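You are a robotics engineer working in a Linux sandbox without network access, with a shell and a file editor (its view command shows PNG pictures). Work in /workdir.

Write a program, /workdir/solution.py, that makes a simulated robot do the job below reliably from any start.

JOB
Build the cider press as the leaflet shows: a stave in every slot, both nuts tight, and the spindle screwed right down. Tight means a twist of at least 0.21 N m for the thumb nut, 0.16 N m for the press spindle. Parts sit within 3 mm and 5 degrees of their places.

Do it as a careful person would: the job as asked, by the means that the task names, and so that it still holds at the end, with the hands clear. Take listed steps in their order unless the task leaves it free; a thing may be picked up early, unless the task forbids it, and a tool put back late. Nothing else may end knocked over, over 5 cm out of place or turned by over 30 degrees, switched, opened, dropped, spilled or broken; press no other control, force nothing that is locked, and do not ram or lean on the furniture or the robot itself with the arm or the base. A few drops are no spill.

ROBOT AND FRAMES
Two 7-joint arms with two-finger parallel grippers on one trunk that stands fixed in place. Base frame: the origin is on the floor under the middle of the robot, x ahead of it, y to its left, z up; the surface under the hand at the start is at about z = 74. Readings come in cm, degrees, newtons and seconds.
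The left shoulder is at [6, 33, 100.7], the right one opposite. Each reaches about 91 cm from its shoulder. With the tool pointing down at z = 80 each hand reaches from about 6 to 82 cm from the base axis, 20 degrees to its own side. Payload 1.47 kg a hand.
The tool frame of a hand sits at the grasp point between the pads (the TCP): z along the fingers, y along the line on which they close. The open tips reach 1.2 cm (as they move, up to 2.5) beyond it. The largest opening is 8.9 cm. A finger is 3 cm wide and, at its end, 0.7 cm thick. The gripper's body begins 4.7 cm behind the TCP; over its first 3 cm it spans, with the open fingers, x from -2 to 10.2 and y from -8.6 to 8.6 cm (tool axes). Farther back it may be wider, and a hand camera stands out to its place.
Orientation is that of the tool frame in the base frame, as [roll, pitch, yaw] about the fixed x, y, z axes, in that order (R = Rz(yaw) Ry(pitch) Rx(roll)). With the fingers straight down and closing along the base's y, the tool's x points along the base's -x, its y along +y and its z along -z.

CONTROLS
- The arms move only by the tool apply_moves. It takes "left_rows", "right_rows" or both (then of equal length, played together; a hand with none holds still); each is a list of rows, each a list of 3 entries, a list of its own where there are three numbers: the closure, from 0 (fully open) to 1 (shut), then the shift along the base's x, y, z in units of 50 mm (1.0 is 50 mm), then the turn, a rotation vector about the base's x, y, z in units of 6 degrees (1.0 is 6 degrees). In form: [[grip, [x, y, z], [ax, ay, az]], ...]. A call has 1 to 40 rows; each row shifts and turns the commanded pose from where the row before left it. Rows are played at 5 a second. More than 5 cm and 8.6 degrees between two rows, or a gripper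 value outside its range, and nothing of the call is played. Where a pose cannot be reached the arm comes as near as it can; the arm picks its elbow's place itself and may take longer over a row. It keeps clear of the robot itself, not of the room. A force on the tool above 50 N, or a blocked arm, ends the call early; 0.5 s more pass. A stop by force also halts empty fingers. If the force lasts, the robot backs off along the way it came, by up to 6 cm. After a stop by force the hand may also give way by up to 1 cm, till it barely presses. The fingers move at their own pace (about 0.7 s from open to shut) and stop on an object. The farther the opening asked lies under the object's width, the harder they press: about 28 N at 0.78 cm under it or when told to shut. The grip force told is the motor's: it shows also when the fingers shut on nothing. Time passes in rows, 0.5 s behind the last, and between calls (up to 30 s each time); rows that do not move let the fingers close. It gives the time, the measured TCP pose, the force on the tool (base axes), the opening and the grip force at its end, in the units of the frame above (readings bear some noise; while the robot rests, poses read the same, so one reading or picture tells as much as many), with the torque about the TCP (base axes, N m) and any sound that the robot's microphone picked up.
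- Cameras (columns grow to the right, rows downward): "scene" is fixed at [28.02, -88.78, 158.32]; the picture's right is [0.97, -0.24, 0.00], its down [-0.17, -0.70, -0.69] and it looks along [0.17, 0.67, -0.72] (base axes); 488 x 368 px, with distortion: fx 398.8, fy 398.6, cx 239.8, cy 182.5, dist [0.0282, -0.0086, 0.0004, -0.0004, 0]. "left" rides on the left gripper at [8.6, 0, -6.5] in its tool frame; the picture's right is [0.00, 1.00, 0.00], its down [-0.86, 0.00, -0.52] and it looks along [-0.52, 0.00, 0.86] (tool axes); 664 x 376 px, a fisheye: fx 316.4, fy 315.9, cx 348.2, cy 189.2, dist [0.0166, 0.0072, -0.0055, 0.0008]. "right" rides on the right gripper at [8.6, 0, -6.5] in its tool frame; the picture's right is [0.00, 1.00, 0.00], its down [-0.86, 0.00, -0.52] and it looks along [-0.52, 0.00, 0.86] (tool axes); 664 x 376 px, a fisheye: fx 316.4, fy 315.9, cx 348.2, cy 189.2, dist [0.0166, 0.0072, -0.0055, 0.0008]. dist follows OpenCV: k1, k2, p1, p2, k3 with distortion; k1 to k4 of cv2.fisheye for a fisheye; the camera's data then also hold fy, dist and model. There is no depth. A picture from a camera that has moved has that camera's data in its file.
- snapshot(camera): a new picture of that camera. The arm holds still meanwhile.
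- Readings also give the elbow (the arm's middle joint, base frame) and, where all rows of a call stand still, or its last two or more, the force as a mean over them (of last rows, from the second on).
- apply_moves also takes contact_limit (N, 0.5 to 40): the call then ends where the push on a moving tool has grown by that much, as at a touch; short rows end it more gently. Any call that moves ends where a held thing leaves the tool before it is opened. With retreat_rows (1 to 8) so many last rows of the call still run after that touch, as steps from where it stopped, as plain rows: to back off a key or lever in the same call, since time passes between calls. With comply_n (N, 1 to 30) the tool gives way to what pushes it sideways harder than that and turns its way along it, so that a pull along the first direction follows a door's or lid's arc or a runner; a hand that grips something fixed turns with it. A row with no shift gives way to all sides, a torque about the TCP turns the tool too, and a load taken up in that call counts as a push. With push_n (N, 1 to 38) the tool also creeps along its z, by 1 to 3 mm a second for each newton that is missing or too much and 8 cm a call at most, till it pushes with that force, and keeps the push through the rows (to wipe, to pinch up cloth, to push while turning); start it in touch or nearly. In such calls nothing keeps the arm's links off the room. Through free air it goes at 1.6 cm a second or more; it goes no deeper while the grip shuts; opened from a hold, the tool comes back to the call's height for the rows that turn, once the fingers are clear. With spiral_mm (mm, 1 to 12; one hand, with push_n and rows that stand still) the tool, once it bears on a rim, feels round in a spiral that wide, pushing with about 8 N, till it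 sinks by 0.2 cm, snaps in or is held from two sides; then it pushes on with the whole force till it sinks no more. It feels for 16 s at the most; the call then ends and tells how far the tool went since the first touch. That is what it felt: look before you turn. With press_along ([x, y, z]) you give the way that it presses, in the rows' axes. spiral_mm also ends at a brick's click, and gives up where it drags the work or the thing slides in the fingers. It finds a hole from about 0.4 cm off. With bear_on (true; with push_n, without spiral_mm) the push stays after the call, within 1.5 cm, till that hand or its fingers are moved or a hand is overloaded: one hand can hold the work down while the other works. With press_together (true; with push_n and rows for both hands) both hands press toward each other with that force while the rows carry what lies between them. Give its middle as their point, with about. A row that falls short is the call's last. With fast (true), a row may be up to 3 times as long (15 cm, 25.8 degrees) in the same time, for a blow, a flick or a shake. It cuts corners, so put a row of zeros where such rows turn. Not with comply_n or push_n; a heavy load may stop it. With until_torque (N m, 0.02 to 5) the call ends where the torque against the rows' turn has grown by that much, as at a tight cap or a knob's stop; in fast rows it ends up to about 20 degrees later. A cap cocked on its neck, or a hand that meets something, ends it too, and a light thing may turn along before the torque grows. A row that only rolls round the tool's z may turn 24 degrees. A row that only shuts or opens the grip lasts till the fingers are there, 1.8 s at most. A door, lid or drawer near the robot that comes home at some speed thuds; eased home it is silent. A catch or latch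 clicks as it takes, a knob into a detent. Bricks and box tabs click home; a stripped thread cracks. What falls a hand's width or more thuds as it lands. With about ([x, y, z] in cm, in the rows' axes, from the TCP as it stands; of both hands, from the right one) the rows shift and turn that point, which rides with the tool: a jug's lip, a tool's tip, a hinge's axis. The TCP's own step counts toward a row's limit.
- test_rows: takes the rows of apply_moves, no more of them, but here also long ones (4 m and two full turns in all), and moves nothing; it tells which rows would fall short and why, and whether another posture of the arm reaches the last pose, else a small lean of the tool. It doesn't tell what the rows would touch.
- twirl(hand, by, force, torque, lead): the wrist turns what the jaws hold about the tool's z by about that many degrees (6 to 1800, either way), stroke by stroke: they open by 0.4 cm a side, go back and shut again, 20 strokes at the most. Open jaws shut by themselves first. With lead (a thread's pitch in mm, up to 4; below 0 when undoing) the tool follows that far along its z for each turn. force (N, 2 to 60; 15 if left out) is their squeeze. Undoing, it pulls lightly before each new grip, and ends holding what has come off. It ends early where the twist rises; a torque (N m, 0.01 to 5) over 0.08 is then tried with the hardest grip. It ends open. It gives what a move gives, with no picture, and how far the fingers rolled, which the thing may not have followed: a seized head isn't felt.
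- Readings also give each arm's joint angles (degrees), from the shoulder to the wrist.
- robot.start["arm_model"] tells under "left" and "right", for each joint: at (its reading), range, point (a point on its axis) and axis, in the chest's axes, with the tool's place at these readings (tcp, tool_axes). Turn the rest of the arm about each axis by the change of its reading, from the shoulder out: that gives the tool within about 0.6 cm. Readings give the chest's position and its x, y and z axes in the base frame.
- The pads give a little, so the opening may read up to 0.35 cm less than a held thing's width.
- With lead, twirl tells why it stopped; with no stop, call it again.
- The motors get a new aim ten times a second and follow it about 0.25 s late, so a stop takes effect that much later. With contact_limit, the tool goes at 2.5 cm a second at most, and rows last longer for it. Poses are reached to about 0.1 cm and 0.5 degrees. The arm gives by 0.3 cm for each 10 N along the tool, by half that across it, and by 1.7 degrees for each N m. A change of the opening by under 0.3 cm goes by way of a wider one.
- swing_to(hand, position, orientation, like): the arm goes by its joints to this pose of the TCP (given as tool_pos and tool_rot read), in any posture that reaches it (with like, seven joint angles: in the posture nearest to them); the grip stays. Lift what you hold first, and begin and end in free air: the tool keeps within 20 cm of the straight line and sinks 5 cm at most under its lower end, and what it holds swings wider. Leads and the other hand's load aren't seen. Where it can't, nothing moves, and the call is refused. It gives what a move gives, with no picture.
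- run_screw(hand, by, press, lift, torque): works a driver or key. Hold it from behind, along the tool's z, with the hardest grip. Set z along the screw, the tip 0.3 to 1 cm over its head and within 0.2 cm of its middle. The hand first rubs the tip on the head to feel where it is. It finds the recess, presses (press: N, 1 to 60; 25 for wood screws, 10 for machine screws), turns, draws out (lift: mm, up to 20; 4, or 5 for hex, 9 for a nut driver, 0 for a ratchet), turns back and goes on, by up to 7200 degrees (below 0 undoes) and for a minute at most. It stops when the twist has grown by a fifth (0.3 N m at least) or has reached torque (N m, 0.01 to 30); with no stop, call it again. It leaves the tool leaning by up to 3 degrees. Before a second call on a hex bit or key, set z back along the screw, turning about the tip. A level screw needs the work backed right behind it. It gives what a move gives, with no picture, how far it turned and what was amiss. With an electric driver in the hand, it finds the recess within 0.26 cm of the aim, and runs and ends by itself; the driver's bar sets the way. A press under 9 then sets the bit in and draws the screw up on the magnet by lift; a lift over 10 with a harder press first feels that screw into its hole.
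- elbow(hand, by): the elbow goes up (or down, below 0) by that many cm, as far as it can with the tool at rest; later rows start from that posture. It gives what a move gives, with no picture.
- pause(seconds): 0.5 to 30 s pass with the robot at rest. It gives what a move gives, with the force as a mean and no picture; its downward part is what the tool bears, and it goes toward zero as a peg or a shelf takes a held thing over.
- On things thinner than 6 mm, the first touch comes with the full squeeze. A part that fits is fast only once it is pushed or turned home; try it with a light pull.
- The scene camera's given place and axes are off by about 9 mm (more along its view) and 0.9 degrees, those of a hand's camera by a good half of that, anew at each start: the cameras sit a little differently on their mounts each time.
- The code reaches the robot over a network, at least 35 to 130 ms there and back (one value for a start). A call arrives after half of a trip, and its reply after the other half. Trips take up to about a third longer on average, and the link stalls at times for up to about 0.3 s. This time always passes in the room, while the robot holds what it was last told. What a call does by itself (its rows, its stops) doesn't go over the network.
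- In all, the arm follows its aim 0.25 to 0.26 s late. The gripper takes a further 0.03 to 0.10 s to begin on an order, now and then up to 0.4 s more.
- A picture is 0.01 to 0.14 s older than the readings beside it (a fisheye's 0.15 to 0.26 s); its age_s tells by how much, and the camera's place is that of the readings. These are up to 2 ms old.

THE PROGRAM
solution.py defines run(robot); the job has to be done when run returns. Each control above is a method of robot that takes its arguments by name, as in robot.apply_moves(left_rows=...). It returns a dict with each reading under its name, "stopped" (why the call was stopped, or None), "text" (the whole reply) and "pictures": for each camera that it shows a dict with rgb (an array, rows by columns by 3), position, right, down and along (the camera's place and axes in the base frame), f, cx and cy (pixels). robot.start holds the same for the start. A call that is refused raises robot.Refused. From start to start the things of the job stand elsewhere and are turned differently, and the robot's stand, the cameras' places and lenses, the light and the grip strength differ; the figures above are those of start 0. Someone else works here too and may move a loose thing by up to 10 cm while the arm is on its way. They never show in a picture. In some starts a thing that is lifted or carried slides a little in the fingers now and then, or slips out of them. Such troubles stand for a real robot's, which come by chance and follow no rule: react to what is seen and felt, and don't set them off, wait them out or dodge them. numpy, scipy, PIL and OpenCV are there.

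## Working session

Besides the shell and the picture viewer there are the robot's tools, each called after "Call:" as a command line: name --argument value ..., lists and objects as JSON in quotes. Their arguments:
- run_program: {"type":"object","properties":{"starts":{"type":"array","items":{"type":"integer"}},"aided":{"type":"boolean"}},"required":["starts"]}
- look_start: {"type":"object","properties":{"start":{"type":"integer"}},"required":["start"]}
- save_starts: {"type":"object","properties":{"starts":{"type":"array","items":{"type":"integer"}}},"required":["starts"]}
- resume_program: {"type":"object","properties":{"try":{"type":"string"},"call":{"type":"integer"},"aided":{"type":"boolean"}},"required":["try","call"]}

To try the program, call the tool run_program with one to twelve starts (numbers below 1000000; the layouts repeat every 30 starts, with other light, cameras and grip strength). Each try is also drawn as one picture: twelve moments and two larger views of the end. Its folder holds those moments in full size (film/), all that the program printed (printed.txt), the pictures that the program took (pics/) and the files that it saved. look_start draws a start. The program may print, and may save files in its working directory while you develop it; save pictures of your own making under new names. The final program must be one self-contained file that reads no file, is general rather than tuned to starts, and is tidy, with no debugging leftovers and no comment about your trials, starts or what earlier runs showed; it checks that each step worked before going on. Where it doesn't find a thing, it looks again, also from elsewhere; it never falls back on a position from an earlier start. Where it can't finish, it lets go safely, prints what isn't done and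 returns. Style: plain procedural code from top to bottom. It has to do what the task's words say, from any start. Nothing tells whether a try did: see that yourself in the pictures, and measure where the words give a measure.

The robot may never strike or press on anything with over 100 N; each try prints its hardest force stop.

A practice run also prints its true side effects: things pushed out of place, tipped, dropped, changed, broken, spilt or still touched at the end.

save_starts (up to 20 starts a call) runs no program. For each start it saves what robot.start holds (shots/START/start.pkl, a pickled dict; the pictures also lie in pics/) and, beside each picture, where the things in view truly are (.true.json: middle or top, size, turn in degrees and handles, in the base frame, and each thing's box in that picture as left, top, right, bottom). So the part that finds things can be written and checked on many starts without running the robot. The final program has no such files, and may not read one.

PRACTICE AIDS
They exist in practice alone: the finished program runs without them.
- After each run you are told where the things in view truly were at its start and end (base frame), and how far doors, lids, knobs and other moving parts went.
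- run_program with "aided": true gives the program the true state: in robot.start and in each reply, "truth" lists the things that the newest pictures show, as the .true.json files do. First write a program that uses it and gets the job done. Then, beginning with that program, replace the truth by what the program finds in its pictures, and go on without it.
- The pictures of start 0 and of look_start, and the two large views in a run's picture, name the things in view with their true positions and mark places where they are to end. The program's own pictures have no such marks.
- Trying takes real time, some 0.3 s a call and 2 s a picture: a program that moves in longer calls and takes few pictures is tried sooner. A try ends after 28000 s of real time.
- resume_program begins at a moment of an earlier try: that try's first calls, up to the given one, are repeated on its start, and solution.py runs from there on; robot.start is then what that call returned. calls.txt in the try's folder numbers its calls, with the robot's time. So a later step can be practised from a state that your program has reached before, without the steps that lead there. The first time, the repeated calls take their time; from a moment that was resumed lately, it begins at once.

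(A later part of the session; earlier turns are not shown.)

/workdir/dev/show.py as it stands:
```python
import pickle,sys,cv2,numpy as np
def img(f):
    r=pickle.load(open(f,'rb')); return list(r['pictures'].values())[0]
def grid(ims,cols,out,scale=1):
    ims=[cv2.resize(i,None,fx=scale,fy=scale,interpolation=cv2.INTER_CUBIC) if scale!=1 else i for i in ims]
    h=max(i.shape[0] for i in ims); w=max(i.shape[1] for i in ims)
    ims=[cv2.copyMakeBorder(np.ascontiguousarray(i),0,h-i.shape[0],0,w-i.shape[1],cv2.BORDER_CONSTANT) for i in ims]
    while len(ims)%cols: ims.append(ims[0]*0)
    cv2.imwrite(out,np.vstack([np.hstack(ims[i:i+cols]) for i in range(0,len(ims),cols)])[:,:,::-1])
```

```bash
cd /workdir && cat src/25_motion.py src/30_vision.py
```

```text
# ---------------------------------------------------------------- room to move

def height_map(margin, without=()):
    """The height of whatever stands on the table, grown by margin, in cells of a millimetre."""
    heights = np.full((1500, 2000), TABLE, np.float32)
    clouds = [apply(thing['pose'], points) for thing in state['things']
              if not any(thing is other for other in without) for points in thing['model']['clouds']]
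    for points in sorted(clouds, key=lambda points: points[:, 2].max()):
        outline = cv2.convexHull(np.round(points[:, 1::-1] * 10 + [1000, 100]).astype(np.int32))
        top = float(points[:, 2].max() + margin)
        cv2.fillConvexPoly(heights, outline, top)
        cv2.polylines(heights, [outline], True, top, max(1, int(20 * margin)))
    return heights


def lift_needed(heights, pose, points):
    """How far points that ride with the pose must rise to be above the map; below 0 if they are."""
    points = apply(pose, points)
    cells = np.clip(points[:, :2] * 10 + [100.5, 1000.5], 0, [1499, 1999]).astype(int)
    return (heights[cells[:, 0], cells[:, 1]] - points[:, 2]).max()


def hand_points(*widths):
    """Points of the fingers and of the rest of the hand at these openings, in the tool frame."""
    fingers = [cloud(solid, .4) for width in widths for solid in finger_solids(width)]
    knuckles = [cloud(solid, 1.) for width in widths for solid in knuckle_solids(width)]
    return np.concatenate(fingers), np.concatenate(knuckles + [cloud(solid, 1.4) for solid in HAND_BODY])


def load_points(part):
    return apply(part['grip'], np.concatenate(part['model']['clouds']))


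def forearm_points(hand, tool):
    """Points under the wrist and the forearm at their lowest, in the tool frame."""
    home = apply(inv(tool), shoulder(hand))
    wrist = np.r_[7.6 * home[:2] / np.hypot(*home[:2]), -24.7]
    elbow = (home + wrist) / 2 + tool[2, :3] * (np.sqrt(max(65 ** 2 - ((home - wrist) ** 2).sum(), 0)) / 2 - 5)
    line = wrist + np.linspace(0, .7, 12)[:, None] * (elbow - wrist)
    under = [turn(z=yaw)[:3, 0] * out - UP * drop for yaw in range(0, 360, 60) for out, drop in ((2.5, 6), (5.5, 3))]
    return (line[:, None] + np.array(under) @ tool[:3, :3]).reshape(-1, 3)


def sweep(hand, start, end, roll):
    """Poses from start to end, turning the way that the wrist's range allows; roll is the wrist's at the start."""
    side = HANDS[hand]
    (lean, yaw), end_lean = lean_and_yaw(start), lean_and_yaw(end)[0]
    yaw += side * 360 * round((roll - side * (yaw - heading(start[:3, 3] - shoulder(hand)))) / 360)
    end_yaw = heading(end[:3, 3] - shoulder(hand)) + side * wrist_roll(hand, end)
    turning = np.hypot(end_yaw - yaw, np.linalg.norm(end_lean - lean))
    count = int(max(np.linalg.norm((end - start)[:3, 3]) / 1.3, turning / 4)) + 2
    return [shift(*(start + (end - start) * t)[:3, 3]) @ turn(*(lean + (end_lean - lean) * t))
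            @ pointing_down(yaw + (end_yaw - yaw) * t) for t in np.linspace(0, 1, count)]


def route(hand, start, end, roll, heights, points):
    """The lowest arch from over start to over end that clears the map, or None if it is out of reach."""
    poses = sweep(hand, start, end, roll)
    lifts = [max(lift_needed(heights, pose, np.r_[points, forearm_points(hand, pose)]), 0) for pose in poses]
    levels = ndimage.maximum_filter1d([pose[2, 3] + lift for pose, lift in zip(poses, lifts)], 5)
    levels = np.minimum(np.maximum.accumulate(levels), np.maximum.accumulate(levels[::-1])[::-1])
    arch = [shift(z=level - pose[2, 3]) @ pose for level, pose in zip(levels, poses)]
    if min(spare_reach(hand, pose) for pose in arch) < -.5:
        return None
    return arch[:-1:2] + [arch[-1], shift(z=lifts[-1]) @ end]


# ---------------------------------------------------------------- moving

def call(name, **arguments):
    reply = getattr(state['robot'], name)(**arguments)
    state['now'].update(reply)
    return reply


def tool_pose(hand):
    pose = shift(*state['now'][hand + '_tool_pos'])
    pose[:3, :3] = Rotation.from_euler('xyz', state['now'][hand + '_tool_rot'], degrees=True).as_matrix()
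    return pose


def opening(hand):
    return state['now'][hand + '_gripper_width']


def still_rows(hand, count):
    return {hand + '_rows': [[state['closure'][hand], [0, 0, 0], [0, 0, 0]]] * count}


def set_fingers(hand, width):
    state['closure'][hand] = float(np.clip(1 - width / FULL_OPEN, 0, 1))
    call('apply_moves', **still_rows(hand, 3))


def move(hand, poses, step=4., rest=0, **options):
    """Takes the tool through the poses, step cm a row at most; gives the reason if it was stopped.

    Rows count from the commanded pose, which the tool meets only roughly. So that pose is kept track of, and
    pulled part of the way to each reading.
    """
    rows, last = [], state['aim'].pop(hand, tool_pose(hand))
    for pose in poses:
        way, angle = (pose - last)[:3, 3], rotvec(pose @ inv(last))
        count = int(max(np.linalg.norm(way) / step, np.linalg.norm(angle) / 8.2)) + 1
        rows += [[state['closure'][hand], list(way / count / 5), list(angle / count / 6)]] * count
        last = pose
    rows += still_rows(hand, rest)[hand + '_rows']
    for first in range(0, len(rows), 40):
        stopped = call('apply_moves', **{hand + '_rows': rows[first:first + 40]}, **options)['stopped']
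        if stopped:
            dev_note('stopped', stopped[:300] if 'as was asked' not in stopped else '')  # DEV
            return stopped
    error = inv(last) @ tool_pose(hand)
    if np.linalg.norm(error[:3, 3]) < .4:
        state['aim'][hand] = last @ nudge(.3 * np.r_[error[:3, 3], rotvec(error)])
    return None


def rise(hand, height, **options):
    return move(hand, [shift(z=height) @ state['aim'].get(hand, tool_pose(hand))], **options)


def feel(name, hand, **arguments):
    """A call in which the robot chooses the tool's way itself."""
    state['aim'].pop(hand, None)
    return call(name, **arguments, **(dict(hand=hand) if name == 'twirl' else still_rows(hand, 5)))


def way_to(hand, target):
    """A route for the hand and its load; where the direct one is out of reach, it leads by the middle."""
    held = state['held'].get(hand)
    points = np.concatenate([*hand_points(opening(hand)), *([load_points(held)] if held else [])])
    heights = height_map(TRAVEL_MARGIN, without=[held])
    roll = state['now'][hand + '_joint angles'][6] + 180
    direct = route(hand, tool_pose(hand), target, roll, heights, points)
    if direct:
        return direct
    middle = shift(48, 22 * HANDS[hand], 100) @ pointing_down(180, 0)
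    first = route(hand, tool_pose(hand), middle, roll, heights, points)
    second = first and route(hand, first[-1], target, wrist_roll(hand, middle), heights, points)
    if not second:
        raise Trouble('there is no clear way for the %s hand' % hand)
    return first[:-1] + [max(first[-2], second[0], key=lambda pose: pose[2, 3])] + second[1:]


def travel(hand, target):
    """Goes over everything to the target, or to the lowest clear pose above it."""
    poses = way_to(hand, target)
    stopped = poses[0][2, 3] > tool_pose(hand)[2, 3] + .3 and move(hand, poses[:1], step=2.)
    stopped = stopped or move(hand, poses[1:-1]) or move(hand, poses[-1:], step=2., rest=3)
    if stopped:
        raise Trouble('the %s hand was stopped on its way: %s' % (hand, stopped))
    if np.linalg.norm((tool_pose(hand) - poses[-1])[:3, 3]) > 1.5:
        raise Trouble('the %s hand fell short of its aim' % hand)


def park(hand):
    travel(hand, shift(26, 50 * HANDS[hand], 112) @ pointing_down(130 * HANDS[hand]))
    state['out'].discard(hand)


def use(hand):
    """Clears the table of the other hand."""
    for other in state['out'] - {hand}:
        park(other)
    state['out'].add(hand)


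# ---------------------------------------------------------------- seeing

def look(hand):
    """A picture from a hand at rest, with what is needed to measure in it."""
    picture = call('snapshot', camera=hand)['pictures'][hand]
    view = dict(picture, hand=hand, tool=tool_pose(hand), width=opening(hand))
    dev_keep(view)  # DEV
    return dict(view, tone=16 * np.sqrt(picture['rgb'].astype(np.float32) + 4))


def camera_pose(view):
    return view['tool'] @ state['mount'][view['hand']]


def project(view, points, camera=None):
    """Where points of the base frame appear in a fisheye picture."""
    camera = camera_pose(view) if camera is None else camera
    local = (points - camera[:3, 3]) @ camera[:3, :3]
    off_axis = np.maximum(np.hypot(local[..., 0], local[..., 1]), 1e-9)
    angle = np.minimum(np.arctan2(off_axis, local[..., 2]), 1.4)
    scale = angle * np.polyval([*view['dist'][::-1], 1], angle ** 2) / off_axis
    return local[..., :2] * scale[..., None] * [view['f'], view['fy']] + [view['cx'], view['cy']]


def sample(image, pixels):
    pixels = pixels.astype(np.float32)
    return cv2.remap(image, pixels[..., 0], pixels[..., 1], cv2.INTER_LINEAR)


def clear_pixels(view):
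    """1 where the picture shows the room, 0 at its border and behind the fingers."""
    if 'clear' not in view:
        rows, columns = np.indices(view['rgb'].shape[:2])
        clear = np.pad(np.ones_like(rows[3:-3, 3:-3], np.uint8), 3)
        clear[np.hypot(columns - view['cx'], rows - view['cy']) > 1.02 * view['f']] = 0
        for solid in finger_solids(view['width']) + knuckle_solids(view['width']):
            corners = project(view, apply(view['tool'], cloud(solid, 2.)))
            cv2.fillConvexPoly(clear, cv2.convexHull(np.round(corners).astype(np.int32)), 0)
        view['clear'] = cv2.erode(clear, np.ones((5, 5), np.uint8)).astype(np.float32)
    return view['clear']


def visible_edges(model, eye):
    """Points and directions of the edges and outlines that are seen from eye, all in the thing's frame."""
    points, directions, first, second = model['edges'].transpose(1, 0, 2)
    sight = eye - points
    sight /= np.linalg.norm(sight, axis=1)[:, None]
    facing = np.maximum((sight * first).sum(1), (sight * second).sum(1)) > .12
    points, directions = list(points[facing]), list(directions[facing])
    for solid in model['solids']:
        if 'radius' in solid and not solid['lobes']:
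            away = (eye - solid['pose'][:3, 3])[:2]
            if np.hypot(*away) > 1.3 * solid['radius']:
                for side in -1, 1:
                    angle = np.arctan2(away[1], away[0]) + side * np.arccos(solid['radius'] / np.hypot(*away))
                    foot = solid['pose'][:3, 3] + solid['radius'] * np.array([np.cos(angle), np.sin(angle), 0])
                    heights = np.arange(solid['low'] + .4, solid['high'] - .3, 1.5 * model['spacing'])
                    points += [foot + UP * z for z in heights]
                    directions += [UP] * len(heights)
    points, directions = np.reshape(points, (-1, 3)), np.reshape(directions, (-1, 3))
    sight = eye - points
    sight /= np.linalg.norm(sight, axis=1)[:, None]
    rays = points[:, None] + sight[:, None] * np.arange(.3, 12, .4)[:, None]
    hidden = np.zeros(len(points), bool)
    for solid in model['solids']:
        hidden |= inside(solid, rays).any(1)
    return points[~hidden], directions[~hidden]


def match_edges(view, model, pose, reach):
    """Looks for the picture's edge within reach pixels of each edge point of the model."""
    points, directions = visible_edges(model, (inv(pose) @ camera_pose(view))[:3, 3])
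    pixels = project(view, apply(pose, points))
    along = project(view, apply(pose, points + .01 * directions)) - pixels
    along /= np.maximum(np.linalg.norm(along, axis=1), 1e-9)[:, None]
    shown = sample(clear_pixels(view), np.r_[pixels, [[0, 0]]][None])[0, :-1] > .99
    points, pixels, along = points[shown], pixels[shown], along[shown]
    normals = along[:, ::-1] * [1, -1]
    if not len(points):
        return points, pixels, normals, np.zeros(0), np.zeros(0, bool)
    steps = np.arange(-reach - 2, reach + 2.01, .25)
    lines = pixels[:, None] + normals[:, None] * steps[:, None]
    profiles = sum(sample(view['tone'], lines + along[:, None] * side) for side in (-1, 0, 1)) / 3
    slope = 4 * np.linalg.norm(ndimage.gaussian_filter1d(profiles, 2.8, axis=1, order=1, mode='nearest'), axis=2)
    peaks = slope * (slope >= ndimage.maximum_filter1d(slope, 3, axis=1))
    best = (peaks * np.exp(-.5 * (steps / reach) ** 2))[:, 8:-8].argmax(1) + 8
    row = np.arange(len(points))
    before, top, after = slope[row, best - 1], slope[row, best], slope[row, best + 1]
    offsets = steps[best] + .25 * np.clip((before - after) / (2 * (before - 2 * top + after) - 1e-9), -1, 1)
    return points, pixels + normals * offsets[:, None], normals, offsets, peaks[row, best] > 5


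def pixel_rates(view, points, normals, axes):
    """How fast points move along their normals in the picture as they shift along and turn about axes."""
    moved = project(view, points + .01 * axes[:3, :3].T[:, None]) - project(view, points)
    rates = 100 * (moved * normals).sum(2).T
    return np.c_[rates, np.radians(np.cross(apply(inv(axes), points), rates))]


def adjust(things, views, freedoms, reaches=(6, 4, 2.5, 1.5, 1.5), axes=None, mounts=False, guesses=None):
    """Moves the things, and with mounts the cameras on their hands, till their edges meet the pictures'.

    A freedom says how far a thing may be off: three shifts and three turns, in its own frame or in axes.
    guesses gives, view by view, where the first thing seems to be.
    """
    scale = np.concatenate([*freedoms, np.tile([.5, .5, .5, .5, .5, .5], 2) * mounts])
    slots = {hand: 6 * (len(things) + k) for k, hand in enumerate(HANDS)}
    total = np.zeros(len(scale))
    for reach in reaches:
        rows, gaps = [], []
        for k, thing in enumerate(things):
            for number, view in enumerate(views):
                start = guesses[number] if guesses and reach == reaches[0] else thing['pose']
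                points, pixels, normals, _, seen = match_edges(view, thing['model'], start, reach)
                points, pixels, normals = apply(thing['pose'], points[seen]), pixels[seen], normals[seen]
                row = np.zeros((len(points), len(scale)))
                row[:, 6 * k:6 * k + 6] = pixel_rates(view, points, normals, thing['pose'] if axes is None else axes)
                if mounts:
                    row[:, slots[view['hand']]:][:, :6] = -pixel_rates(view, points, normals, camera_pose(view))
                rows.append(row * scale)
                gaps.append(((pixels - project(view, points)) * normals).sum(1))
        rows, gaps, step = np.concatenate(rows), np.concatenate(gaps), np.zeros(len(scale))
        for width in np.geomspace(2 * reach, max(.4, reach / 5), 8):
            weighted = rows.T / (1 + ((gaps - rows @ step) / width) ** 2)
            step = np.linalg.solve(weighted @ rows + np.eye(len(scale)), weighted @ gaps - total)
        total += step
        for k, thing in enumerate(things):
            frame = thing['pose'] if axes is None else axes
            thing['pose'] = frame @ nudge((step * scale)[6 * k:]) @ inv(frame) @ thing['pose']
        for hand, slot in slots.items():
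            state['mount'][hand] = state['mount'][hand] @ nudge((step * scale)[slot:])


def fit(model, pose, views, freedom, **options):
    """Refines one pose; gives it and how well the pictures bear it out."""
    thing = dict(model=model, pose=pose)
    adjust([thing], views, [freedom], **options)
    return thing['pose'], support(model, thing['pose'], views)


def support(model, pose, views):
    """The share of a model's visible edge points that lie on an edge in the pictures."""
    hits = []
    for view in views:
        near = max(.9, .06 * view['f'] / np.linalg.norm((camera_pose(view) - pose)[:3, 3]))
        _, _, _, offsets, seen = match_edges(view, model, pose, 2 * near)
        hits += list(seen & (np.abs(offsets) < near))
    return sum(hits) / max(len(hits), .2 * len(model['edges']))


def plane(xs, ys, z):
    return np.stack([*np.meshgrid(xs, ys, indexing='ij'), np.full((len(xs), len(ys)), z)], -1).astype(np.float32)


def table_tone(views):
    """The colour of the table top in these pictures: that of the greener half of it."""
    points = plane(np.arange(44., 76.), np.arange(-45., 45.), TABLE)
    tones = np.concatenate([sample(view['tone'], project(view, points))[sample(clear_pixels(view),
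                            project(view, points)) > .99] for view in views])
    green = tones[:, 1] / tones[:, 0]
    return np.median(tones[green > np.median(green)], 0)


def has_tint(tones, hand, tint):
    """Which pixels have the named colour, judged against the table's in the same camera."""
    red, green, blue = np.moveaxis(2 * np.log(np.maximum(tones, 1) / state['table tone'][hand]), -1, 0)
    looks = np.stack([red - green, green - blue, green], -1)
    return ((looks > TINTS[tint][0]) & (looks < TINTS[tint][1])).all(-1)


def from_above(views, xs, ys, z, tint):
    """The level z as the pictures show it: its edges, with their angles doubled, and where it has the tint."""
    points = plane(xs, ys, z)
    edges = colour = count = 0
    for view in views:
        pixels = project(view, points)
        cell = (xs[1] - xs[0]) * view['f'] / max(camera_pose(view)[2, 3] - z, 5.)
        plan = sample(cv2.GaussianBlur(view['tone'], (0, 0), max(.4 * cell, .5)), pixels)
        clear = cv2.erode(sample(clear_pixels(view), pixels), np.ones((3, 3))) > .99
        doubled = ((cv2.Sobel(plan, -1, 0, 1) + 1j * cv2.Sobel(plan, -1, 1, 0)) ** 2).sum(2) / 64
        edges = edges + clear * doubled / (np.abs(doubled) + 10 ** 2)
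        colour = colour + clear * has_tint(plan, view['hand'], tint)
        count = count + clear
    count = np.maximum(count, min(len(views), 2))
    return (edges / count).astype(np.complex64), (colour / count).astype(np.float32)


def candidates(model, views, centre, half, rest, count=5):
    """The likeliest poses of a thing that lies as rest says, within half of centre, each with a score."""
    points, directions = visible_edges(model, (inv(rest) @ [0, 0, 500, 1])[:3])
    points, directions = apply(rest, points), directions @ rest[:3, :3].T
    level = np.flatnonzero(np.abs(directions[:, 2]) < .3)
    level = level[np.linspace(0, len(level) - 1, min(len(level), 110)).astype(int)]
    normals = np.exp(-2j * np.radians(heading(directions[level].T) + 90))
    points = np.r_[points[level], apply(rest, model['faces'])]
    radius = np.hypot(points[:, 0], points[:, 1]).max()
    step = np.clip(radius / 28, .2, .6)
    margin = int(radius / step) + 2
    xs, ys = [c + step * np.arange(-int(h / step) - margin, int(h / step) + margin + 1) for c, h in zip(centre, half)]
    heights = np.round(points[:, 2] / (2 * step)) * 2 * step
    fields = {z: from_above(views, xs, ys, points[heights == z, 2].mean(), model['tint']) for z in set(heights)}
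    period = max(model['period'], 1) if rest[2, 2] > .95 else 360
    yaws = np.arange(-period / 2, period / 2, np.degrees(1.6 * step / radius))
    scores = []
    for yaw in yaws:
        cells = np.round(apply(turn(z=yaw), points)[:, :2] / step).astype(int) + margin
        windows = [np.s_[i:i + len(xs) - 2 * margin, j:j + len(ys) - 2 * margin] for i, j in cells]
        turned = (normals * np.exp(-2j * np.radians(yaw))).astype(np.complex64)
        edges = sum((fields[z][0][window] * normal).real for z, window, normal in zip(heights, windows, turned))
        colour = sum(fields[z][1][window] for z, window in list(zip(heights, windows))[len(level):])
        scores.append(edges / len(level) * (.1 + colour / len(model['faces'])))
    best, turned = np.max(scores, 0), np.argmax(scores, 0)
    peaks = np.argwhere(best == ndimage.maximum_filter(best, int(2.5 / step)))
    peaks = sorted(peaks.tolist(), key=lambda cell: -best[tuple(cell)])[:count]
    return [(best[i, j], shift(xs[i + margin], ys[j + margin]) @ turn(z=yaws[turned[i, j]]) @ rest) for i, j in peaks]
```

```bash
cd /workdir && cat src/40_survey.py src/50_plan.py
```

```text
# ---------------------------------------------------------------- finding things

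ON_TABLE = shift(z=TABLE)
INVENTORY = ['leaflet', 'rack', 'rack', 'beam', 'hoop', 'plate', 'spindle', 'spacer', 'thrust block', 'nut', 'nut']


def add_thing(kind, pose, **more):
    thing = dict(kind=kind, model=SHAPES[kind], pose=pose, **more)
    state['things'].append(thing)
    return thing


def flat_freedom(model, shifted=1., turned=3.):
    return [shifted, shifted, 0, 0, 0, turned if model['period'] else 0]


def find(model, views, centre=(58, -5), half=(42, 68), rest=ON_TABLE, own=(), expected=None):
    """The pose of a thing in the pictures, at a place that no other known thing takes; None if there is none."""
    taken = [thing for thing in state['things'] if not any(thing is other for other in own)]
    likely = [pose for score, pose in candidates(model, views, centre, half, rest) if score > .2]
    best, found = .5, None
    for pose in likely if expected is None else [expected, *likely]:
        body = apply(pose, model['faces'] - .7 * UP)
        if any(inside(solid, apply(inv(thing['pose']), body)).mean() > .2
               for thing in taken for solid in thing['model']['solids']):
            continue
        pose, borne = fit(model, pose, views, flat_freedom(model), axes=shift(*pose[:3, 3]), reaches=(6, 4, 2.5, 1.5))
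        dev_note('  candidate', round(borne, 2), dev_six(pose))  # DEV
        if borne > best + .02:
            best, found = borne, pose
    return found


def overview(turn_number=0):
    """Pictures of the whole table from both hands; each further turn takes them from other places."""
    views = []
    for hand in sorted(HANDS, key=lambda hand: hand not in state['out']):
        use(hand)
        set_fingers(hand, 0)
        for x, y in (44, 40), (67, 38), (65, 10), (44, 10):
            x, y = x - 5 * (turn_number % 2), y + 7 * min(turn_number, 1) * (-1) ** turn_number
            travel(hand, shift(x, y * HANDS[hand], 112) @ pointing_down(180 - 10 * HANDS[hand], -28))
            views.append(look(hand))
    return views


def find_base(views):
    """Finds the base by its slots, and sets the cameras' mounts roughly right on it."""
    deck = dict(model=SHAPES['deck'], pose=candidates(SHAPES['deck'], views, (58, 0), (32, 35), ON_TABLE)[0][1])
    guesses = [find(deck['model'], [view], deck['pose'][:2, 3], (2.5, 2.5)) for view in views]
    showing = [view for view, guess in zip(views, guesses) if guess is not None]
    if {view['hand'] for view in showing} != set(HANDS):
        return None
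    guesses = [guess @ turn(z=30 * round(rotvec(inv(guess) @ deck['pose'])[2] / 30))
               for guess in guesses if guess is not None]
    adjust([deck], showing, [flat_freedom(deck['model'])], (2.5, 4, 3, 2, 1.5), mounts=True, guesses=guesses)
    poses = [deck['pose'] @ turn(z=yaw) for yaw in range(-90, 90, 30)]
    return add_thing('base', max(poses, key=lambda pose: support(SHAPES['base'], pose, views)))


def find_leaflet(views):
    """The leaflet's foot shows where it stands; sliding the model along that finds its ends."""
    model = SHAPES['leaflet']
    score, foot = candidates(model, views, (80, 0), (25, 25), ON_TABLE)[0]
    foot = fit(model, foot, views, flat_freedom(model))[0]
    slid = [foot @ shift(y=y) for y in np.arange(-12, 12, .3)]
    return max(slid, key=lambda pose: support(model, pose, views)) if score > .4 else None


def close_views(hand):
    """Pictures of the deck from near by and from all round, for the calibration of this hand's camera."""
    use(hand)
    deck = apply(state['base']['pose'], [0, 0, DECK])
    heights, points = height_map(2.), np.concatenate(hand_points(0))
    views = []
    for roll in 310, 245, 180, 115, 50:
        yaw = heading(deck - shoulder(hand)) + HANDS[hand] * roll
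        for distance, pitch in itertools.product((19, 23, 27, 31), (0, -15, 15, -30)):
            tool = pointing_down(yaw, pitch)
            tool = shift(*(deck - apply(tool @ CAMERA_MOUNT, [0, -.15 * distance, distance]))) @ tool
            if spare_reach(hand, tool) > 1 and lift_needed(heights, tool, points) < 0:
                travel(hand, tool)
                views.append(look(hand))
                break
    return views


def survey():
    """Finds everything on the table and calibrates both hand cameras on it."""
    missing = list(INVENTORY)
    for turn_number in range(3):
        views = overview(turn_number)
        state['table tone'] = {hand: table_tone([view for view in views if view['hand'] == hand]) for hand in HANDS}
        state['base'] = state['base'] or find_base(views)
        if state['base']:
            for kind in list(missing):
                dev_note('find', kind)  # DEV
                pose = find_leaflet(views) if kind == 'leaflet' else find(SHAPES[kind], views)
                if pose is not None:
                    add_thing(kind, pose)
                    missing.remove(kind)
            if not missing:
                break
    else:
        raise Trouble('not found: ' + (', '.join(missing) if state['base'] else 'the base'))
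    holder = find(SHAPES['holder'], views)
    if holder is not None:
        add_thing('holder', holder)
    for hand in sorted(HANDS, key=lambda hand: hand not in state['out']):
        views += close_views(hand)
    marks = [thing for thing in state['things'] if thing['kind'] not in ('arm base', 'leaflet')]
    adjust(marks, views, [flat_freedom(thing['model']) for thing in marks], (6, 4, 3, 2, 1.5, 1.5), mounts=True)
    dev_note('mounts', [np.r_[(inv(CAMERA_MOUNT) @ m)[:3, 3], rotvec(inv(CAMERA_MOUNT) @ m)] for m in state['mount'].values()])  # DEV
    dev_note('things', [(t['kind'], np.r_[t['pose'][:2, 3], rotvec(t['pose'])[2]], round(support(t['model'], t['pose'], views), 2)) for t in state['things'][2:]])  # DEV
    if support(SHAPES['base'], state['base']['pose'], views) < .6:
        raise Trouble('the pictures of the base do not agree')
    for rack in [thing for thing in marks if thing['kind'] == 'rack']:
        rack['model'] = rack_shape([])
        for at in RACK_PLACES:
            add_thing('stave', rack['pose'] @ shift(*at, 1.), rack=rack, at=at)



# ---------------------------------------------------------------- choosing grips

# width: between the pads; band: the heights on the part that they may hold; spots: where, in its plan;
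# step: the turn from one equal grip to the next; lead: how far it slides into its place.
PARTS = {
    'plate': dict(width=1.59, band=(3.3, 6.1), spots=[(0, 0)], step=15, lead=0.),
    'spacer': dict(width=4.8, band=(.8, 3.), spots=[(0, 0)], step=15, lead=4.7),
    'thrust block': dict(width=3.75, band=(.8, 2.7), spots=[(0, 0)], step=15, lead=1.7),
    'stave': dict(width=1., band=(7.6, 9.6), spots=[(0, 0)], step=180, lead=1.8),
    'hoop': dict(width=1.81, band=(.6, 2.05), spots=[(0, 6.3), (0, -6.3)], step=30, lead=1.05),
    'beam': dict(width=3.6, band=(.6, 2.2), spots=[(0, 0), (3.5, 0)], step=180, lead=3.6),
    'nut': dict(width=2.9, band=(.35, 1.6), spots=[(0, 0)], step=15, lead=.6),
    'spindle': dict(width=4.86, band=(6., 7.7), spots=[(0, 0)], step=60, lead=3.4),
}
PITCHES = 0, -10, 10, -20, 20, -28, 28, -36, 36, -45
HOVER = 7.
TAKING_GAP = 1.6
LEAVING_GAP = .8


def grip_pose(kind, spot, pitch):
    """The tool's pose in a part's frame, with the lowest corner of the pads at the foot of the band."""
    (low, high), side, angle = PARTS[kind]['band'], 1 if pitch > 0 else -1, np.radians(abs(pitch))
    aside = min(1.5 * np.cos(angle), (high - low) / 3 / max(np.tan(angle), 1e-6))
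    return (shift(spot[0] - side * aside, spot[1], low) @ pointing_down(0, pitch)
            @ shift(-1.5 * side, 0, -fingertip(PARTS[kind]['width'])))


def surroundings(part, gap, ignored=()):
    """Checks of the hand at a part: a map, the points that should be above it and the cost if they are not."""
    width = PARTS[part['kind']]['width']
    fingers, rest = hand_points(width, width + gap)
    return [(height_map(margin, without), points, cost) for margin, without, points, cost in (
        (.05, [part, *ignored], fingers, np.inf), (.5, [], rest, np.inf), (.5, [part, *ignored], fingers, 1.),
        (1.1, [], rest, 1.5), (2., [], rest, .5))]


def pose_cost(hand, tool, checks, lift):
    """How awkward a pose is that the tool comes down to from lift above; infinite if it cannot be taken."""
    reach = min(spare_reach(hand, tool), spare_reach(hand, shift(z=lift) @ tool))
    roll = abs(wrist_roll(hand, tool) - 180)
    if reach < -.3 or roll > 160 or lift_needed(checks[-1][0], tool, forearm_points(hand, tool)) > 0:
        return np.inf
    cost = max(3 - reach, 0) ** 2 / 3 + (roll / 170) ** 4
    for heights, points, penalty in checks:
        if cost < np.inf and lift_needed(heights, tool, points) > 0:
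            cost += penalty
    return cost


def best_turn(hand, kind, pose, tool_in_part, checks, lift):
    """Of the poses that are the same for this part, the one that suits the hand best, with its cost."""
    poses = [pose @ turn(z=yaw) for yaw in range(0, 360, PARTS[kind]['step'])]
    costs = [pose_cost(hand, pose @ tool_in_part, checks, lift) for pose in poses]
    return min(costs), poses[np.argmin(costs)]


def can_turn(part, skew):
    """Whether a part has room to turn on the spot."""
    heights, points = height_map(1., [part]), np.concatenate(part['model']['clouds']) + .1 * UP
    return all(lift_needed(heights, part['pose'] @ turn(z=yaw), points) < 0 for yaw in np.linspace(0, skew, 8))


def plan(parts, goal, skew=0):
    """The best choice of part, hand and grip to bring one of the parts to the goal; None if there is none.

    With a skew the fingers come down wide open and askew, and turn the part as they shut.
    """
    kind = parts[0]['kind']
    staves = [thing for thing in state['things'] if thing['kind'] == 'stave' and kind == 'hoop']
    at_goal = surroundings(parts[0], LEAVING_GAP, parts + staves)
    lift = PARTS[kind]['lead'] + 2 if kind != 'stave' else 11.
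    gap = FULL_OPEN - PARTS[kind]['width'] if skew else TAKING_GAP
    grips = []
    for hand, spot, pitch in itertools.product(HANDS, PARTS[kind]['spots'][:1 if skew else None], PITCHES):
        tool_in_part = grip_pose(kind, spot, pitch)
        cost, end = best_turn(hand, kind, goal, tool_in_part, at_goal, lift)
        cost += (pitch / 22) ** 2 + .3 * bool(pitch) - .01 * pitch + abs(spot[0]) + .4 * (hand not in state['out'])
        grips.append((cost, hand, tool_in_part, end))
    best = dict(cost=np.inf)
    for part in parts:
        at_part = surroundings(part, gap)
        for cost, hand, tool_in_part, end in grips:
            if cost < best['cost']:
                more, start = best_turn(hand, kind, part['pose'] @ turn(z=skew), tool_in_part, at_part, HOVER)
                if cost + more < best['cost']:
                    best = dict(cost=cost + more, part=part, hand=hand, grip=inv(tool_in_part), gap=gap, goal=end,
                                turned=inv(part['pose']) @ start)
    return best if best['cost'] < np.inf else None


def choose(parts, goal):
    choice = plan(parts, goal)
    for skew in 25, -25, 40, -40:
        if not choice and parts[0]['kind'] == 'beam' and can_turn(parts[0], skew):
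            choice = plan(parts, goal, skew)
    if not choice:
        raise Trouble('no hand can bring the %s to its place' % parts[0]['kind'])
    return choice
```

```bash
cd /workdir && cat src/60_handle.py src/90_run.py; cat dev/build.py dev/lib.py dev/mock.py
```

```text
# ---------------------------------------------------------------- handling parts

TOUCH = 4.
IN_HAND = [.4, .1, .4, 1.5, 4, 1.5]


def sight(part, views, half=3.):
    """Finds a resting part again near where it was, a stave by its rack; gives how far it has moved, or None."""
    thing = part.get('rack', part)
    staves = [other for other in state['things'] if other.get('rack') is thing]
    model = rack_shape([stave['at'] for stave in staves]) if staves else part['model']
    before = thing['pose']
    pose = find(model, views, before[:2, 3], (half, half), own=[thing, *staves], expected=before)
    if pose is None:
        return None
    period, yaw = model['period'], rotvec(inv(before) @ pose)[2]
    thing['pose'] = pose @ turn(z=-period * round(yaw / period) if period else -yaw)
    for stave in staves:
        stave['pose'] = thing['pose'] @ shift(*stave['at'], 1.)
    corners = model['edges'][:, 0]
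    moved = np.linalg.norm(apply(thing['pose'], corners) - apply(before, corners), axis=1).max()
    dev_note('sight', thing['kind'], round(moved, 2), dev_six(thing['pose']))  # DEV
    return moved


def views_round(hand, centre):
    """Pictures of the table round a point, from three sides."""
    set_fingers(hand, 0)
    views = []
    for roll in 180, 235, 125:
        yaw = heading(centre - shoulder(hand)) + HANDS[hand] * roll
        for back in np.arange(0, 30, 3):
            tool = pointing_down(yaw, -28)
            eye = np.r_[centre[:2] + (back + 3) * turn(z=yaw)[:2, 0], 110.]
            tool = shift(*(eye - (tool @ CAMERA_MOUNT)[:3, 3])) @ tool
            if spare_reach(hand, tool) > 1:
                travel(hand, tool)
                views.append(look(hand))
                break
    return views


def search(hand, part):
    """Looks for a part that is not where it was: first round that place, then on the whole table."""
    if sight(part, views_round(hand, part['pose'][:3, 3]), 16.) is None:
        if all(sight(part, overview(turn_number), 60.) is None for turn_number in range(2)):
            raise Trouble('the %s is nowhere to be seen' % part['kind'])


def ease_down(hand, target, point):
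    """Comes down to the target in guarded steps, till point (tool frame) lies true; gives the reason of a stop."""
    height = (tool_pose(hand) - target)[2, 3]
    for left in [height] * bool(height > 1.5) + [left for left in (1., .4) if left < height] + [0] * 3:
        aim = shift(z=left) @ target
        stopped = move(hand, [aim], step=.5 if left > .5 else .2, contact_limit=TOUCH)
        error = apply(tool_pose(hand), point) - apply(aim, point)
        dev_note('   ease', round(left, 1), error, rotvec(tool_pose(hand) @ inv(aim)))  # DEV
        if stopped or (left == 0 and np.hypot(*error[:2]) < .06):
            break
    return stopped


def take(choice):
    """Grips the chosen part and lifts it; False if it turns out to be somewhere else."""
    hand, part, width = choice['hand'], choice['part'], PARTS[choice['part']['kind']]['width']
    use(hand)
    set_fingers(hand, width + choice['gap'])
    travel(hand, shift(z=HOVER) @ part['pose'] @ choice['turned'] @ inv(choice['grip']))
    moved, stopped = sight(part, [look(hand)]), None
    if moved is not None and moved < .8:
        tool = part['pose'] @ choice['turned'] @ inv(choice['grip'])
        stopped = move(hand, [shift(z=1.) @ tool], step=.5, contact_limit=TOUCH)
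        stopped = stopped or move(hand, [tool], step=.3, rest=3, contact_limit=TOUCH)
        moved = sight(part, [look(hand)])
    if moved is None or moved > .5 or stopped:
        rise(hand, 4., step=1.)
        if moved is None or stopped:
            search(hand, part)
        return False
    part['pose'] = part['pose'] @ choice['turned']
    dev_note('grip error', dev_six(inv(choice['grip']) @ inv(tool_pose(hand)) @ part['pose']))  # DEV
    part['grip'] = inv(tool_pose(hand)) @ part['pose']
    part['grip'][1, 3] = choice['grip'][1, 3]
    set_fingers(hand, 0)
    dev_note('gripped', opening(hand), state['now'][hand + '_gripper_force'], state['now'][hand + '_force'])  # DEV
    if not -.4 < opening(hand) - width < .3:
        set_fingers(hand, width + choice['gap'])
        rise(hand, 4., step=1.)
        search(hand, part)
        return False
    state['held'][hand] = part
    stopped = rise(hand, 2.5, step=.6)
    if stopped:
        raise Trouble('the %s did not come up: %s' % (part['kind'], stopped))
    part.pop('rack', None)
    return True


def measure_grip(hand, part):
    """Finds in a picture how the part sits in the fingers."""
    view = look(hand)
    expected = view['tool'] @ part['grip']
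    pose, borne = fit(part['model'], expected, [view], IN_HAND, axes=view['tool'])
    dev_note('in hand', part['kind'], round(support(part['model'], expected, [view]), 2), round(borne, 2), dev_six(inv(view['tool']) @ pose @ inv(part['grip'])), opening(hand))  # DEV
    dev_truth(part, expected)  # DEV


def depth_left(hand, part, goal):
    return (tool_pose(hand) @ part['grip'] - goal)[2, 3]


def slide_in(hand, part, goal):
    """Lowers the part onto its seat, feeling round for the way in where it catches; True once it is there."""
    enough = np.clip(PARTS[part['kind']]['lead'] / 2, .3, 1.)
    for _ in range(4):
        left = depth_left(hand, part, goal)
        stopped = rise(hand, -left - .5, step=.13, contact_limit=TOUCH)
        dev_note('slide', round(depth_left(hand, part, goal), 2), state['now'][hand + '_force'], state['now'][hand + '_torque'])  # DEV
        if depth_left(hand, part, goal) < enough or part['kind'] == 'stave':
            break
        reply = feel('apply_moves', hand, push_n=8, spiral_mm=3, press_along=[0, 0, -1])
        dev_note('spiral', round(depth_left(hand, part, goal), 2), state['now'][hand + '_force'], reply['stopped'], reply['text'].split('\n')[-1][:300])  # DEV
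        if depth_left(hand, part, goal) > left - .2:
            break
    return depth_left(hand, part, goal) < enough


def let_go(hand):
    part = state['held'].pop(hand)
    part['pose'] = tool_pose(hand) @ part['grip']
    set_fingers(hand, PARTS[part['kind']]['width'] + LEAVING_GAP)
    rise(hand, 3., step=1., rest=3)


def put(hand, part, goal):
    """Brings the held part over the goal, lines it up, slides it in and lets go."""
    lead = PARTS[part['kind']]['lead']
    travel(hand, shift(z=lead + 1.5) @ goal @ inv(part['grip']))
    measure_grip(hand, part)
    for aside in 0, .15, -.15, .3, -.3:
        stopped = ease_down(hand, shift(z=lead + .4) @ goal @ shift(aside) @ inv(part['grip']), part['grip'][:3, 3])
        if slide_in(hand, part, goal):
            return let_go(hand)
        rise(hand, lead + 1. - depth_left(hand, part, goal), step=.5, rest=3)
        measure_grip(hand, part)
    raise Trouble('the %s does not go into its place' % part['kind'])


def in_place(hand, part, goal):
    """Whether a picture shows the part at its goal."""
    model = SHAPES['stave top'] if part['kind'] == 'stave' else part['model']
    pose, borne = fit(model, goal, [look(hand)], flat_freedom(model, .3, 2))
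    dev_note('check', part['kind'], round(borne, 2), dev_six(inv(goal) @ pose))  # DEV
    part['pose'] = pose
    return borne > .5


def install(kind, goal):
    """Brings a part of this kind to the goal; gives the part."""
    for _ in range(6):
        choice = choose([thing for thing in state['things'] if thing['kind'] == kind and 'home' not in thing], goal)
        hand, part = choice['hand'], choice['part']
        dev_note('PLAN', kind, hand, round(choice['cost'], 1), 'pitch', round(np.degrees(np.arcsin(-inv(choice['grip'])[2, 0]))))  # DEV
        try:
            if take(choice):
                put(hand, part, choice['goal'])
                in_place(hand, part, choice['goal'])
                part['home'] = goal
                return part
        except Trouble as trouble:
            dev_note('TROUBLE', trouble, opening(hand), dev_six(tool_pose(hand)))  # DEV
            call('pause', seconds=1.)
            look(hand)  # DEV
            dev_truth(part, tool_pose(hand) @ part['grip'])  # DEV
            if opening(hand) > .4:
                raise
            state['held'].pop(hand)
            search(hand, part)
    raise Trouble('the %s could not be taken' % kind)


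# ---------------------------------------------------------------- screwing

def screw(part, tight, pitch, torque):
    """Turns a nut or the spindle down, a turn at a time, till it bears the torque at the pose tight."""
    kind = part['kind']
    tool_in_part, checks = grip_pose(kind, (0, 0), 0), surroundings(part, TAKING_GAP)
    costs = {hand: best_turn(hand, kind, part['pose'], tool_in_part, checks, 3.)[0] + .4 * (hand not in state['out'])
             for hand in HANDS}
    hand = min(costs, key=costs.get)
    use(hand)
    set_fingers(hand, PARTS[kind]['width'] + TAKING_GAP)
    travel(hand, shift(z=3.) @ best_turn(hand, kind, part['pose'], tool_in_part, checks, 3.)[1] @ tool_in_part)
    for _ in range(14):
        part['pose'], borne = fit(part['model'], part['pose'], [look(hand)], [.03, .03, .5, 0, 0, 10 * bool(part['model']['period'])])
        dev_note('screw', kind, round(borne, 2), dev_six(inv(tight) @ part['pose']))  # DEV
        tool = best_turn(hand, kind, part['pose'], tool_in_part, checks, 0.)[1] @ tool_in_part
        move(hand, [tool], step=.5, contact_limit=TOUCH)
        move(hand, [tool], rest=1)
        reply = feel('twirl', hand, by=360, lead=pitch * 10, torque=torque)
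        dev_note('twirl', reply['stopped'], dev_six(inv(tool) @ tool_pose(hand)), state['now'][hand + '_joint angles'][6], reply['text'].split('\n')[-1][:300])  # DEV
        set_fingers(hand, PARTS[kind]['width'] + TAKING_GAP)
        if reply['stopped']:
            part['pose'], borne = fit(part['model'], part['pose'], [look(hand)], [.03, .03, .5, 0, 0, 10 * bool(part['model']['period'])])
            dev_note('screw end', kind, round(borne, 2), dev_six(inv(tight) @ part['pose']))  # DEV
            rise(hand, 3., step=1.)
            return
        part['pose'] = shift(z=-pitch) @ part['pose']
    raise Trouble('the %s does not come tight' % kind)


def build():
    base = state['base']['pose']
    plate = install('plate', base @ shift(z=DECK))
    install('spacer', plate['pose'] @ shift(z=1.43))
    install('thrust block', plate['pose'] @ shift(z=4.45))
    slots = [base @ turn(z=30 * k) @ shift(6, 0, 3) @ turn(z=90) for k in range(12)]
    for slot in sorted(slots, key=lambda slot: -slot[0, 3]):
        install('stave', slot)
    install('hoop', base @ shift(z=11.55))
    install('beam', base @ shift(z=15) @ turn(z=90))
    for side in 1, -1:
        nut = install('nut', base @ shift(0, side * POST, 18))
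        screw(nut, base @ shift(0, side * POST, 17.2), .125, .3)
    spindle = install('spindle', base @ shift(z=14.2))
    screw(spindle, base @ shift(z=12.4), .4, .24)


def run(robot):
    state.clear()
    state.update(robot=robot, now=dict(robot.start), things=[], base=None, held={}, aim={}, out=set(HANDS),
                 closure=dict.fromkeys(HANDS, 0.), mount=dict.fromkeys(HANDS, CAMERA_MOUNT))
    for hand in HANDS:
        add_thing('arm base', shift(*shoulder(hand)[:2], TABLE))
    try:
        survey()
        pickle.dump(dev_world(), open('world.pkl', 'wb'))  # DEV
        build()
    except Trouble as trouble:
        print(trouble)
        dev_note('TROUBLE', trouble)  # DEV
        return
    for hand in list(state['out']):
        park(hand)
import glob,sys,re
final=len(sys.argv)>1 and sys.argv[1]=='final'
parts=[open(f).read() for f in sorted(glob.glob('/workdir/src/*.py'))]
if not final: parts.insert(1,open('/workdir/src/05_dev.txt').read())
s=''.join(parts)
if final: s=''.join(l for l in s.splitlines(True) if '# DEV' not in l)
else: s=s.replace("    state['now'].update(reply)\n","    state['now'].update(reply)\n    state['calls'] = state.get('calls', 0) + 1\n")
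open('/workdir/solution.py','w').write(s); compile(s,'s','exec'); print(len(s.splitlines()),'lines')
import sys,glob,pickle,time
import numpy as np
from scipy.optimize import least_squares
np.set_printoptions(precision=2,suppress=True,linewidth=200)
for f in sorted(glob.glob('/workdir/src/*.py')): exec(compile(open(f).read(),f,'exec'))
def dev_note(*a): print(*a)
def dev_keep(v): pass
np.set_printoptions(legacy='1.25')
sys.path.insert(0,'/workdir/dev')
from show import grid
NOM=shift(8.6,0,-6.5)@turn(z=90)@turn(x=-31.13)
def prep(v):
    v['tone']=(16*np.sqrt(v['rgb'].astype(np.float32)+4)).astype(np.float32); return v
def old(f):
    r=pickle.load(open('/workdir/runs/'+f+'.pkl','rb')); h,p=list(r['pictures'].items())[0]
    t=shift(*r[h+'_tool_pos']); t[:3,:3]=Rotation.from_euler('xyz',r[h+'_tool_rot'],degrees=True).as_matrix()
    return prep(dict(p,hand=h,tool=t,width=r[h+'_gripper_width']))
def mount0():
    mr,br,ml,bl=pickle.load(open('/workdir/dev/cal2.pkl','rb')); mr=[-.38,-.19,-.49,-.01,-.22,.3]; state['mount']={'left':NOM@nudge(ml),'right':NOM@nudge(mr)}
def draw(v,model,pose,size=150,sc=3):
    P,px,n,off,seen=match_edges(v,model,pose,2); uv=project(v,apply(pose,P))
    c=project(v,apply(pose,[0,0,model['height']/2])) if not len(uv) else uv.mean(0); h=size//2
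    m=np.clip(c,[h,h],[664-h,376-h]).astype(int)-h
    im=v['rgb'].copy(); im[clear_pixels(v)<.5]=im[clear_pixels(v)<.5]*.6+[0,0,70]
    im=cv2.resize(im[m[1]:m[1]+size,m[0]:m[0]+size],None,fx=sc,fy=sc,interpolation=cv2.INTER_CUBIC)
    for p,o,s in zip((uv-m+.5)*sc-.5,off,seen): cv2.circle(im,tuple(np.round(p).astype(int)),1,(0,0,255) if s and abs(o)<1 else (255,0,255),-1)
    return im
def six(T): return np.r_[T[:3,3],rotvec(T)]
def load(run,n):
    v=prep(pickle.load(open(glob.glob('/workdir/runs/%s*/v%03d.pkl'%(run,n))[0],'rb'))); state['mount']=dict(v['mount']); return v
def set_world(w):
    T=[dict(t) for t in w['things']]
    for t in T:
        t['model']=SHAPES[t['kind']] if t['kind']!='rack' else rack_shape([])
        if 'rack' in t and isinstance(t['rack'],int): t['rack']=T[t['rack']]
    state.update(things=T,base=([t for t in T if t['kind']=='base']+[None])[0],mount=dict(w['mount']),held={h:T[i] for h,i in w['held'].items()},closure=dict(w['closure']),out=set(w['out']))
    state['table tone']=w['tone']
def loadw(run,n):
    v=load(run,n); set_world(v['world']); return v
exec(open('/workdir/dev/lib.py').read())
class Mock:
    def __init__(s): s.T={h:shift(26,50*HANDS[h],112)@pointing_down(130*HANDS[h]) for h in HANDS}; s.c=dict.fromkeys(HANDS,1.); s.worst=99; s.u=[999,0]
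    def read(s):
        r={'stopped':None}
        for h,T in s.T.items():
            r[h+'_tool_pos']=T[:3,3].copy(); r[h+'_tool_rot']=Rotation.from_matrix(T[:3,:3]).as_euler('xyz',degrees=True); r[h+'_gripper_width']=8.9*(1-s.c[h]); r[h+'_joint angles']=[0]*6+[wrist_roll(h,T)-180]
        return r
    def apply_moves(s,**k):
        for h in HANDS:
            for c,p,w in k.get(h+'_rows',[]):
                T=s.T[h]; s.c[h]=c; N=turn(*(6*np.array(w)))@T; N[:3,3]=T[:3,3]+5*np.array(p); s.T[h]=N
                s.worst=min(s.worst,spare_reach(h,N)); u=wrist_roll(h,N); s.u=[min(s.u[0],u),max(s.u[1],u)]
        return s.read()
def goals(b):
    G=[('plate',shift(z=DECK)),('spacer',shift(z=6.2)),('thrust block',shift(z=9.2))]
    S=[turn(z=30*k)@shift(6,0,3)@turn(z=90) for k in range(12)]
    G+=[('stave',p) for p in sorted(S,key=lambda p:-(b@p)[0,3])]
    G+=[('hoop',shift(z=11.55)),('beam',turn(z=90)@shift(z=15)),('nut',shift(0,POST,18)),('nut',shift(0,-POST,18)),('spindle',shift(z=14.2))]
    return [(k,b@p) for k,p in G]
for f in sys.argv[1:]:
    set_world(pickle.load(open(f+'/world.pkl','rb'))); m=Mock(); state.update(robot=m,now=m.read(),out=set(),aim={})
    b=state['base']['pose']; out=[]; t0=time.time()
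    print(f,[(t['kind'][:4],*np.round(t['pose'][:2,3],1)) for t in state['things'] if t['kind'] in('base','leaflet','beam','nut','spindle','holder')])
    for kind,g in goals(b):
        parts=[t for t in state['things'] if t['kind']==kind and not t.get('placed')]
        try: p=choose(parts,g)
        except Trouble: p=None
        if p is None: out.append(kind+':NONE'); parts[0].update(pose=g,placed=True); continue
        h,part=p['hand'],p['part']; err=''
        try:
            use(h); set_fingers(h,PARTS[kind]['width']+1.6); tool=part['pose']@p['turned']@inv(p['grip'])
            travel(h,shift(z=HOVER)@tool); move(h,[tool]); set_fingers(h,PARTS[kind]['width']); part['grip']=p['grip']; state['held'][h]=part
            rise(h,2); travel(h,shift(z=PARTS[kind]['lead']+1.5)@p['goal']@inv(p['grip']))
        except Trouble as e: err='!'+str(e)
        move(h,[p['goal']@inv(p['grip'])]); state['held'].clear(); part.update(pose=g,placed=True); rise(h,4)
        pitch=np.degrees(np.arcsin(-inv(p['grip'])[2,0]))
        out.append('%s:%s%d/%.1f%s'%(kind[:2],h[0],round(pitch),p['cost'],err))
    print('  ',' '.join(out),'reach',round(m.worst,1),np.round(m.u),round(time.time()-t0),'s')
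    R=[]
    for kind,pose in(('nut',shift(0,POST,18)),('nut',shift(0,-POST,18)),('spindle',shift(z=14.2))):
        R.append(max(spare_reach(h,b@pose@grip_pose(kind,(0,0),0)) for h in HANDS))
    print('   screw reach',np.array(R))
```

```bash
cd /workdir && ls dev runs && for s in 0 1 2; do echo == $s; grep -n -B4 -A6 "left the tool" runs/021_start$s/log.txt | cut -c1-200 | grep -v picture | head -24; done; grep -n "things" runs/021_start*/log.txt | cut -c1-120; grep -n "PLAN plate" runs/021_start*/log.txt
```

```text
dev:
base0.py
base1.py
base2.py
build.py
cal0.pkl
cal0.py
cal1.py
cal2.pkl
cal2.py
fit0.py
fit1.py
fit2.py
lib.py
meas0.py
mock.py
mont.py
orth30.py
show.py
survey0.py
t1.py
vis0.py

runs:
002_start1
004_start0
005_start0
006_start0
007_start0
008_start0
009_start0
010_start0
011_start0
012_start0
013_start0
014_start0
015_start0
016_start20
017_start0
017_start29
018_start10
018_start11
018_start19
018_start2
018_start20
018_start22
018_start28
018_start8
019_start0
020_start0
021_start0
021_start1
021_start2
== 0
387-[372 705s]   candidate 0.96 [ 44.15 -33.98  74.     0.     0.   -83.08]
388-[372 705s] sight rack 0.02 [ 44.15 -33.98  74.     0.     0.   -83.07]
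389-[372 705s] grip error [ 0.07  0.    0.01 -0.1  -0.1  -0.06]
390-[373 707s] gripped 1.01 28.0 [-0.5, -0.2, -0.5]
391:[376 711s] stopped stopped in row 3 (right hand): the held thing left the tool; the commanded pose is now the measured one
392:[376 711s] TROUBLE the right hand was stopped on its way: stopped in row 3 (right hand): the held thing left the tool; the commanded pose is now the measured one 0.0 [  47.06  -31.02   96.14  142.
394-[378 713s]    truth stave [46.5, -29.6, 79.8] off [  1.52  -0.25 -10.94] tilt 0
397-[386 723s]   candidate 0.71 [ 46.93 -33.67  75.     0.     0.    97.41]
398-[386 723s]   candidate 0.71 [ 47.   -33.66  74.     0.     0.   -78.93]
--
556-[543 1128s]   candidate 0.84 [52.95 28.76 74.    0.    0.   -0.5 ]
557-[543 1128s] sight nut 0.06 [52.95 28.76 74.    0.    0.   -0.5 ]
558-[543 1128s] grip error [-0.05 -0.02 -0.02  0.2  -0.2   0.16]
559-[544 1130s] gripped 2.89 27.7 [0.0, 1.0, 0.3]
560:[547 1135s] stopped stopped in row 12 (left hand): the held thing left the tool; the commanded pose is now the measured one
561:[547 1135s] TROUBLE the left hand was stopped on its way: stopped in row 12 (left hand): the held thing left the tool; the commanded pose is now the measured one 0.01 [ 52.92   6.83  96.42 174.62 
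566-[560 1152s]   candidate 0.0 [ 52.95  28.76  74.     0.     0.   179.5 ]
567-[560 1152s]   candidate 0.7 [53.2  15.28 74.    0.    0.   -0.5 ]
== 1
== 2
440-[435 820s]   candidate 0.66 [62.22 26.31 74.    0.    0.   -2.17]
441-[435 820s] sight beam 0.07 [59.52 26.41 74.    0.    0.   -2.18]
442-[435 820s] grip error [ 0.02 -0.05 -0.01 -0.2   0.1   0.12]
443-[436 822s] gripped 3.62 21.1 [0.8, 0.0, 1.1]
444:[439 826s] stopped stopped in row 7 (left hand): the held thing left the tool; the commanded pose is now the measured one
445:[439 826s] TROUBLE the left hand was stopped on its way: stopped in row 7 (left hand): the held thing left the tool; the commanded pose is now the measured one 0.0 [ 55.84  14.61  86.16 173.33 -47
450-[452 842s]   candidate 0.12 [ 59.67  25.83  74.     0.     0.   172.86]
451-[452 842s]   candidate 0.91 [ 58.97  21.75  74.     0.     0.   -11.35]
runs/021_start0/log.txt:70:[63 129s] things [('base', array([ 53.5 , -10.  ,   0.01]), 0.85), ('leaflet', array([ 77.36,
runs/021_start1/log.txt:76:[63 130s] things [('base', array([58.51,  4.98,  0.07]), 0.85), ('leaflet', array([81.69, 11.
runs/021_start2/log.txt:70:[63 128s] things [('base', array([ 48.5 , -10.01,   0.03]), 0.85), ('leaflet', array([71.39, 
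runs/021_start0/log.txt:71:[63 129s] PLAN plate right 0.9 pitch 0
runs/021_start1/log.txt:77:[63 130s] PLAN plate right 0.9 pitch 0
runs/021_start2/log.txt:71:[63 128s] PLAN plate right 0.9 pitch 0
```

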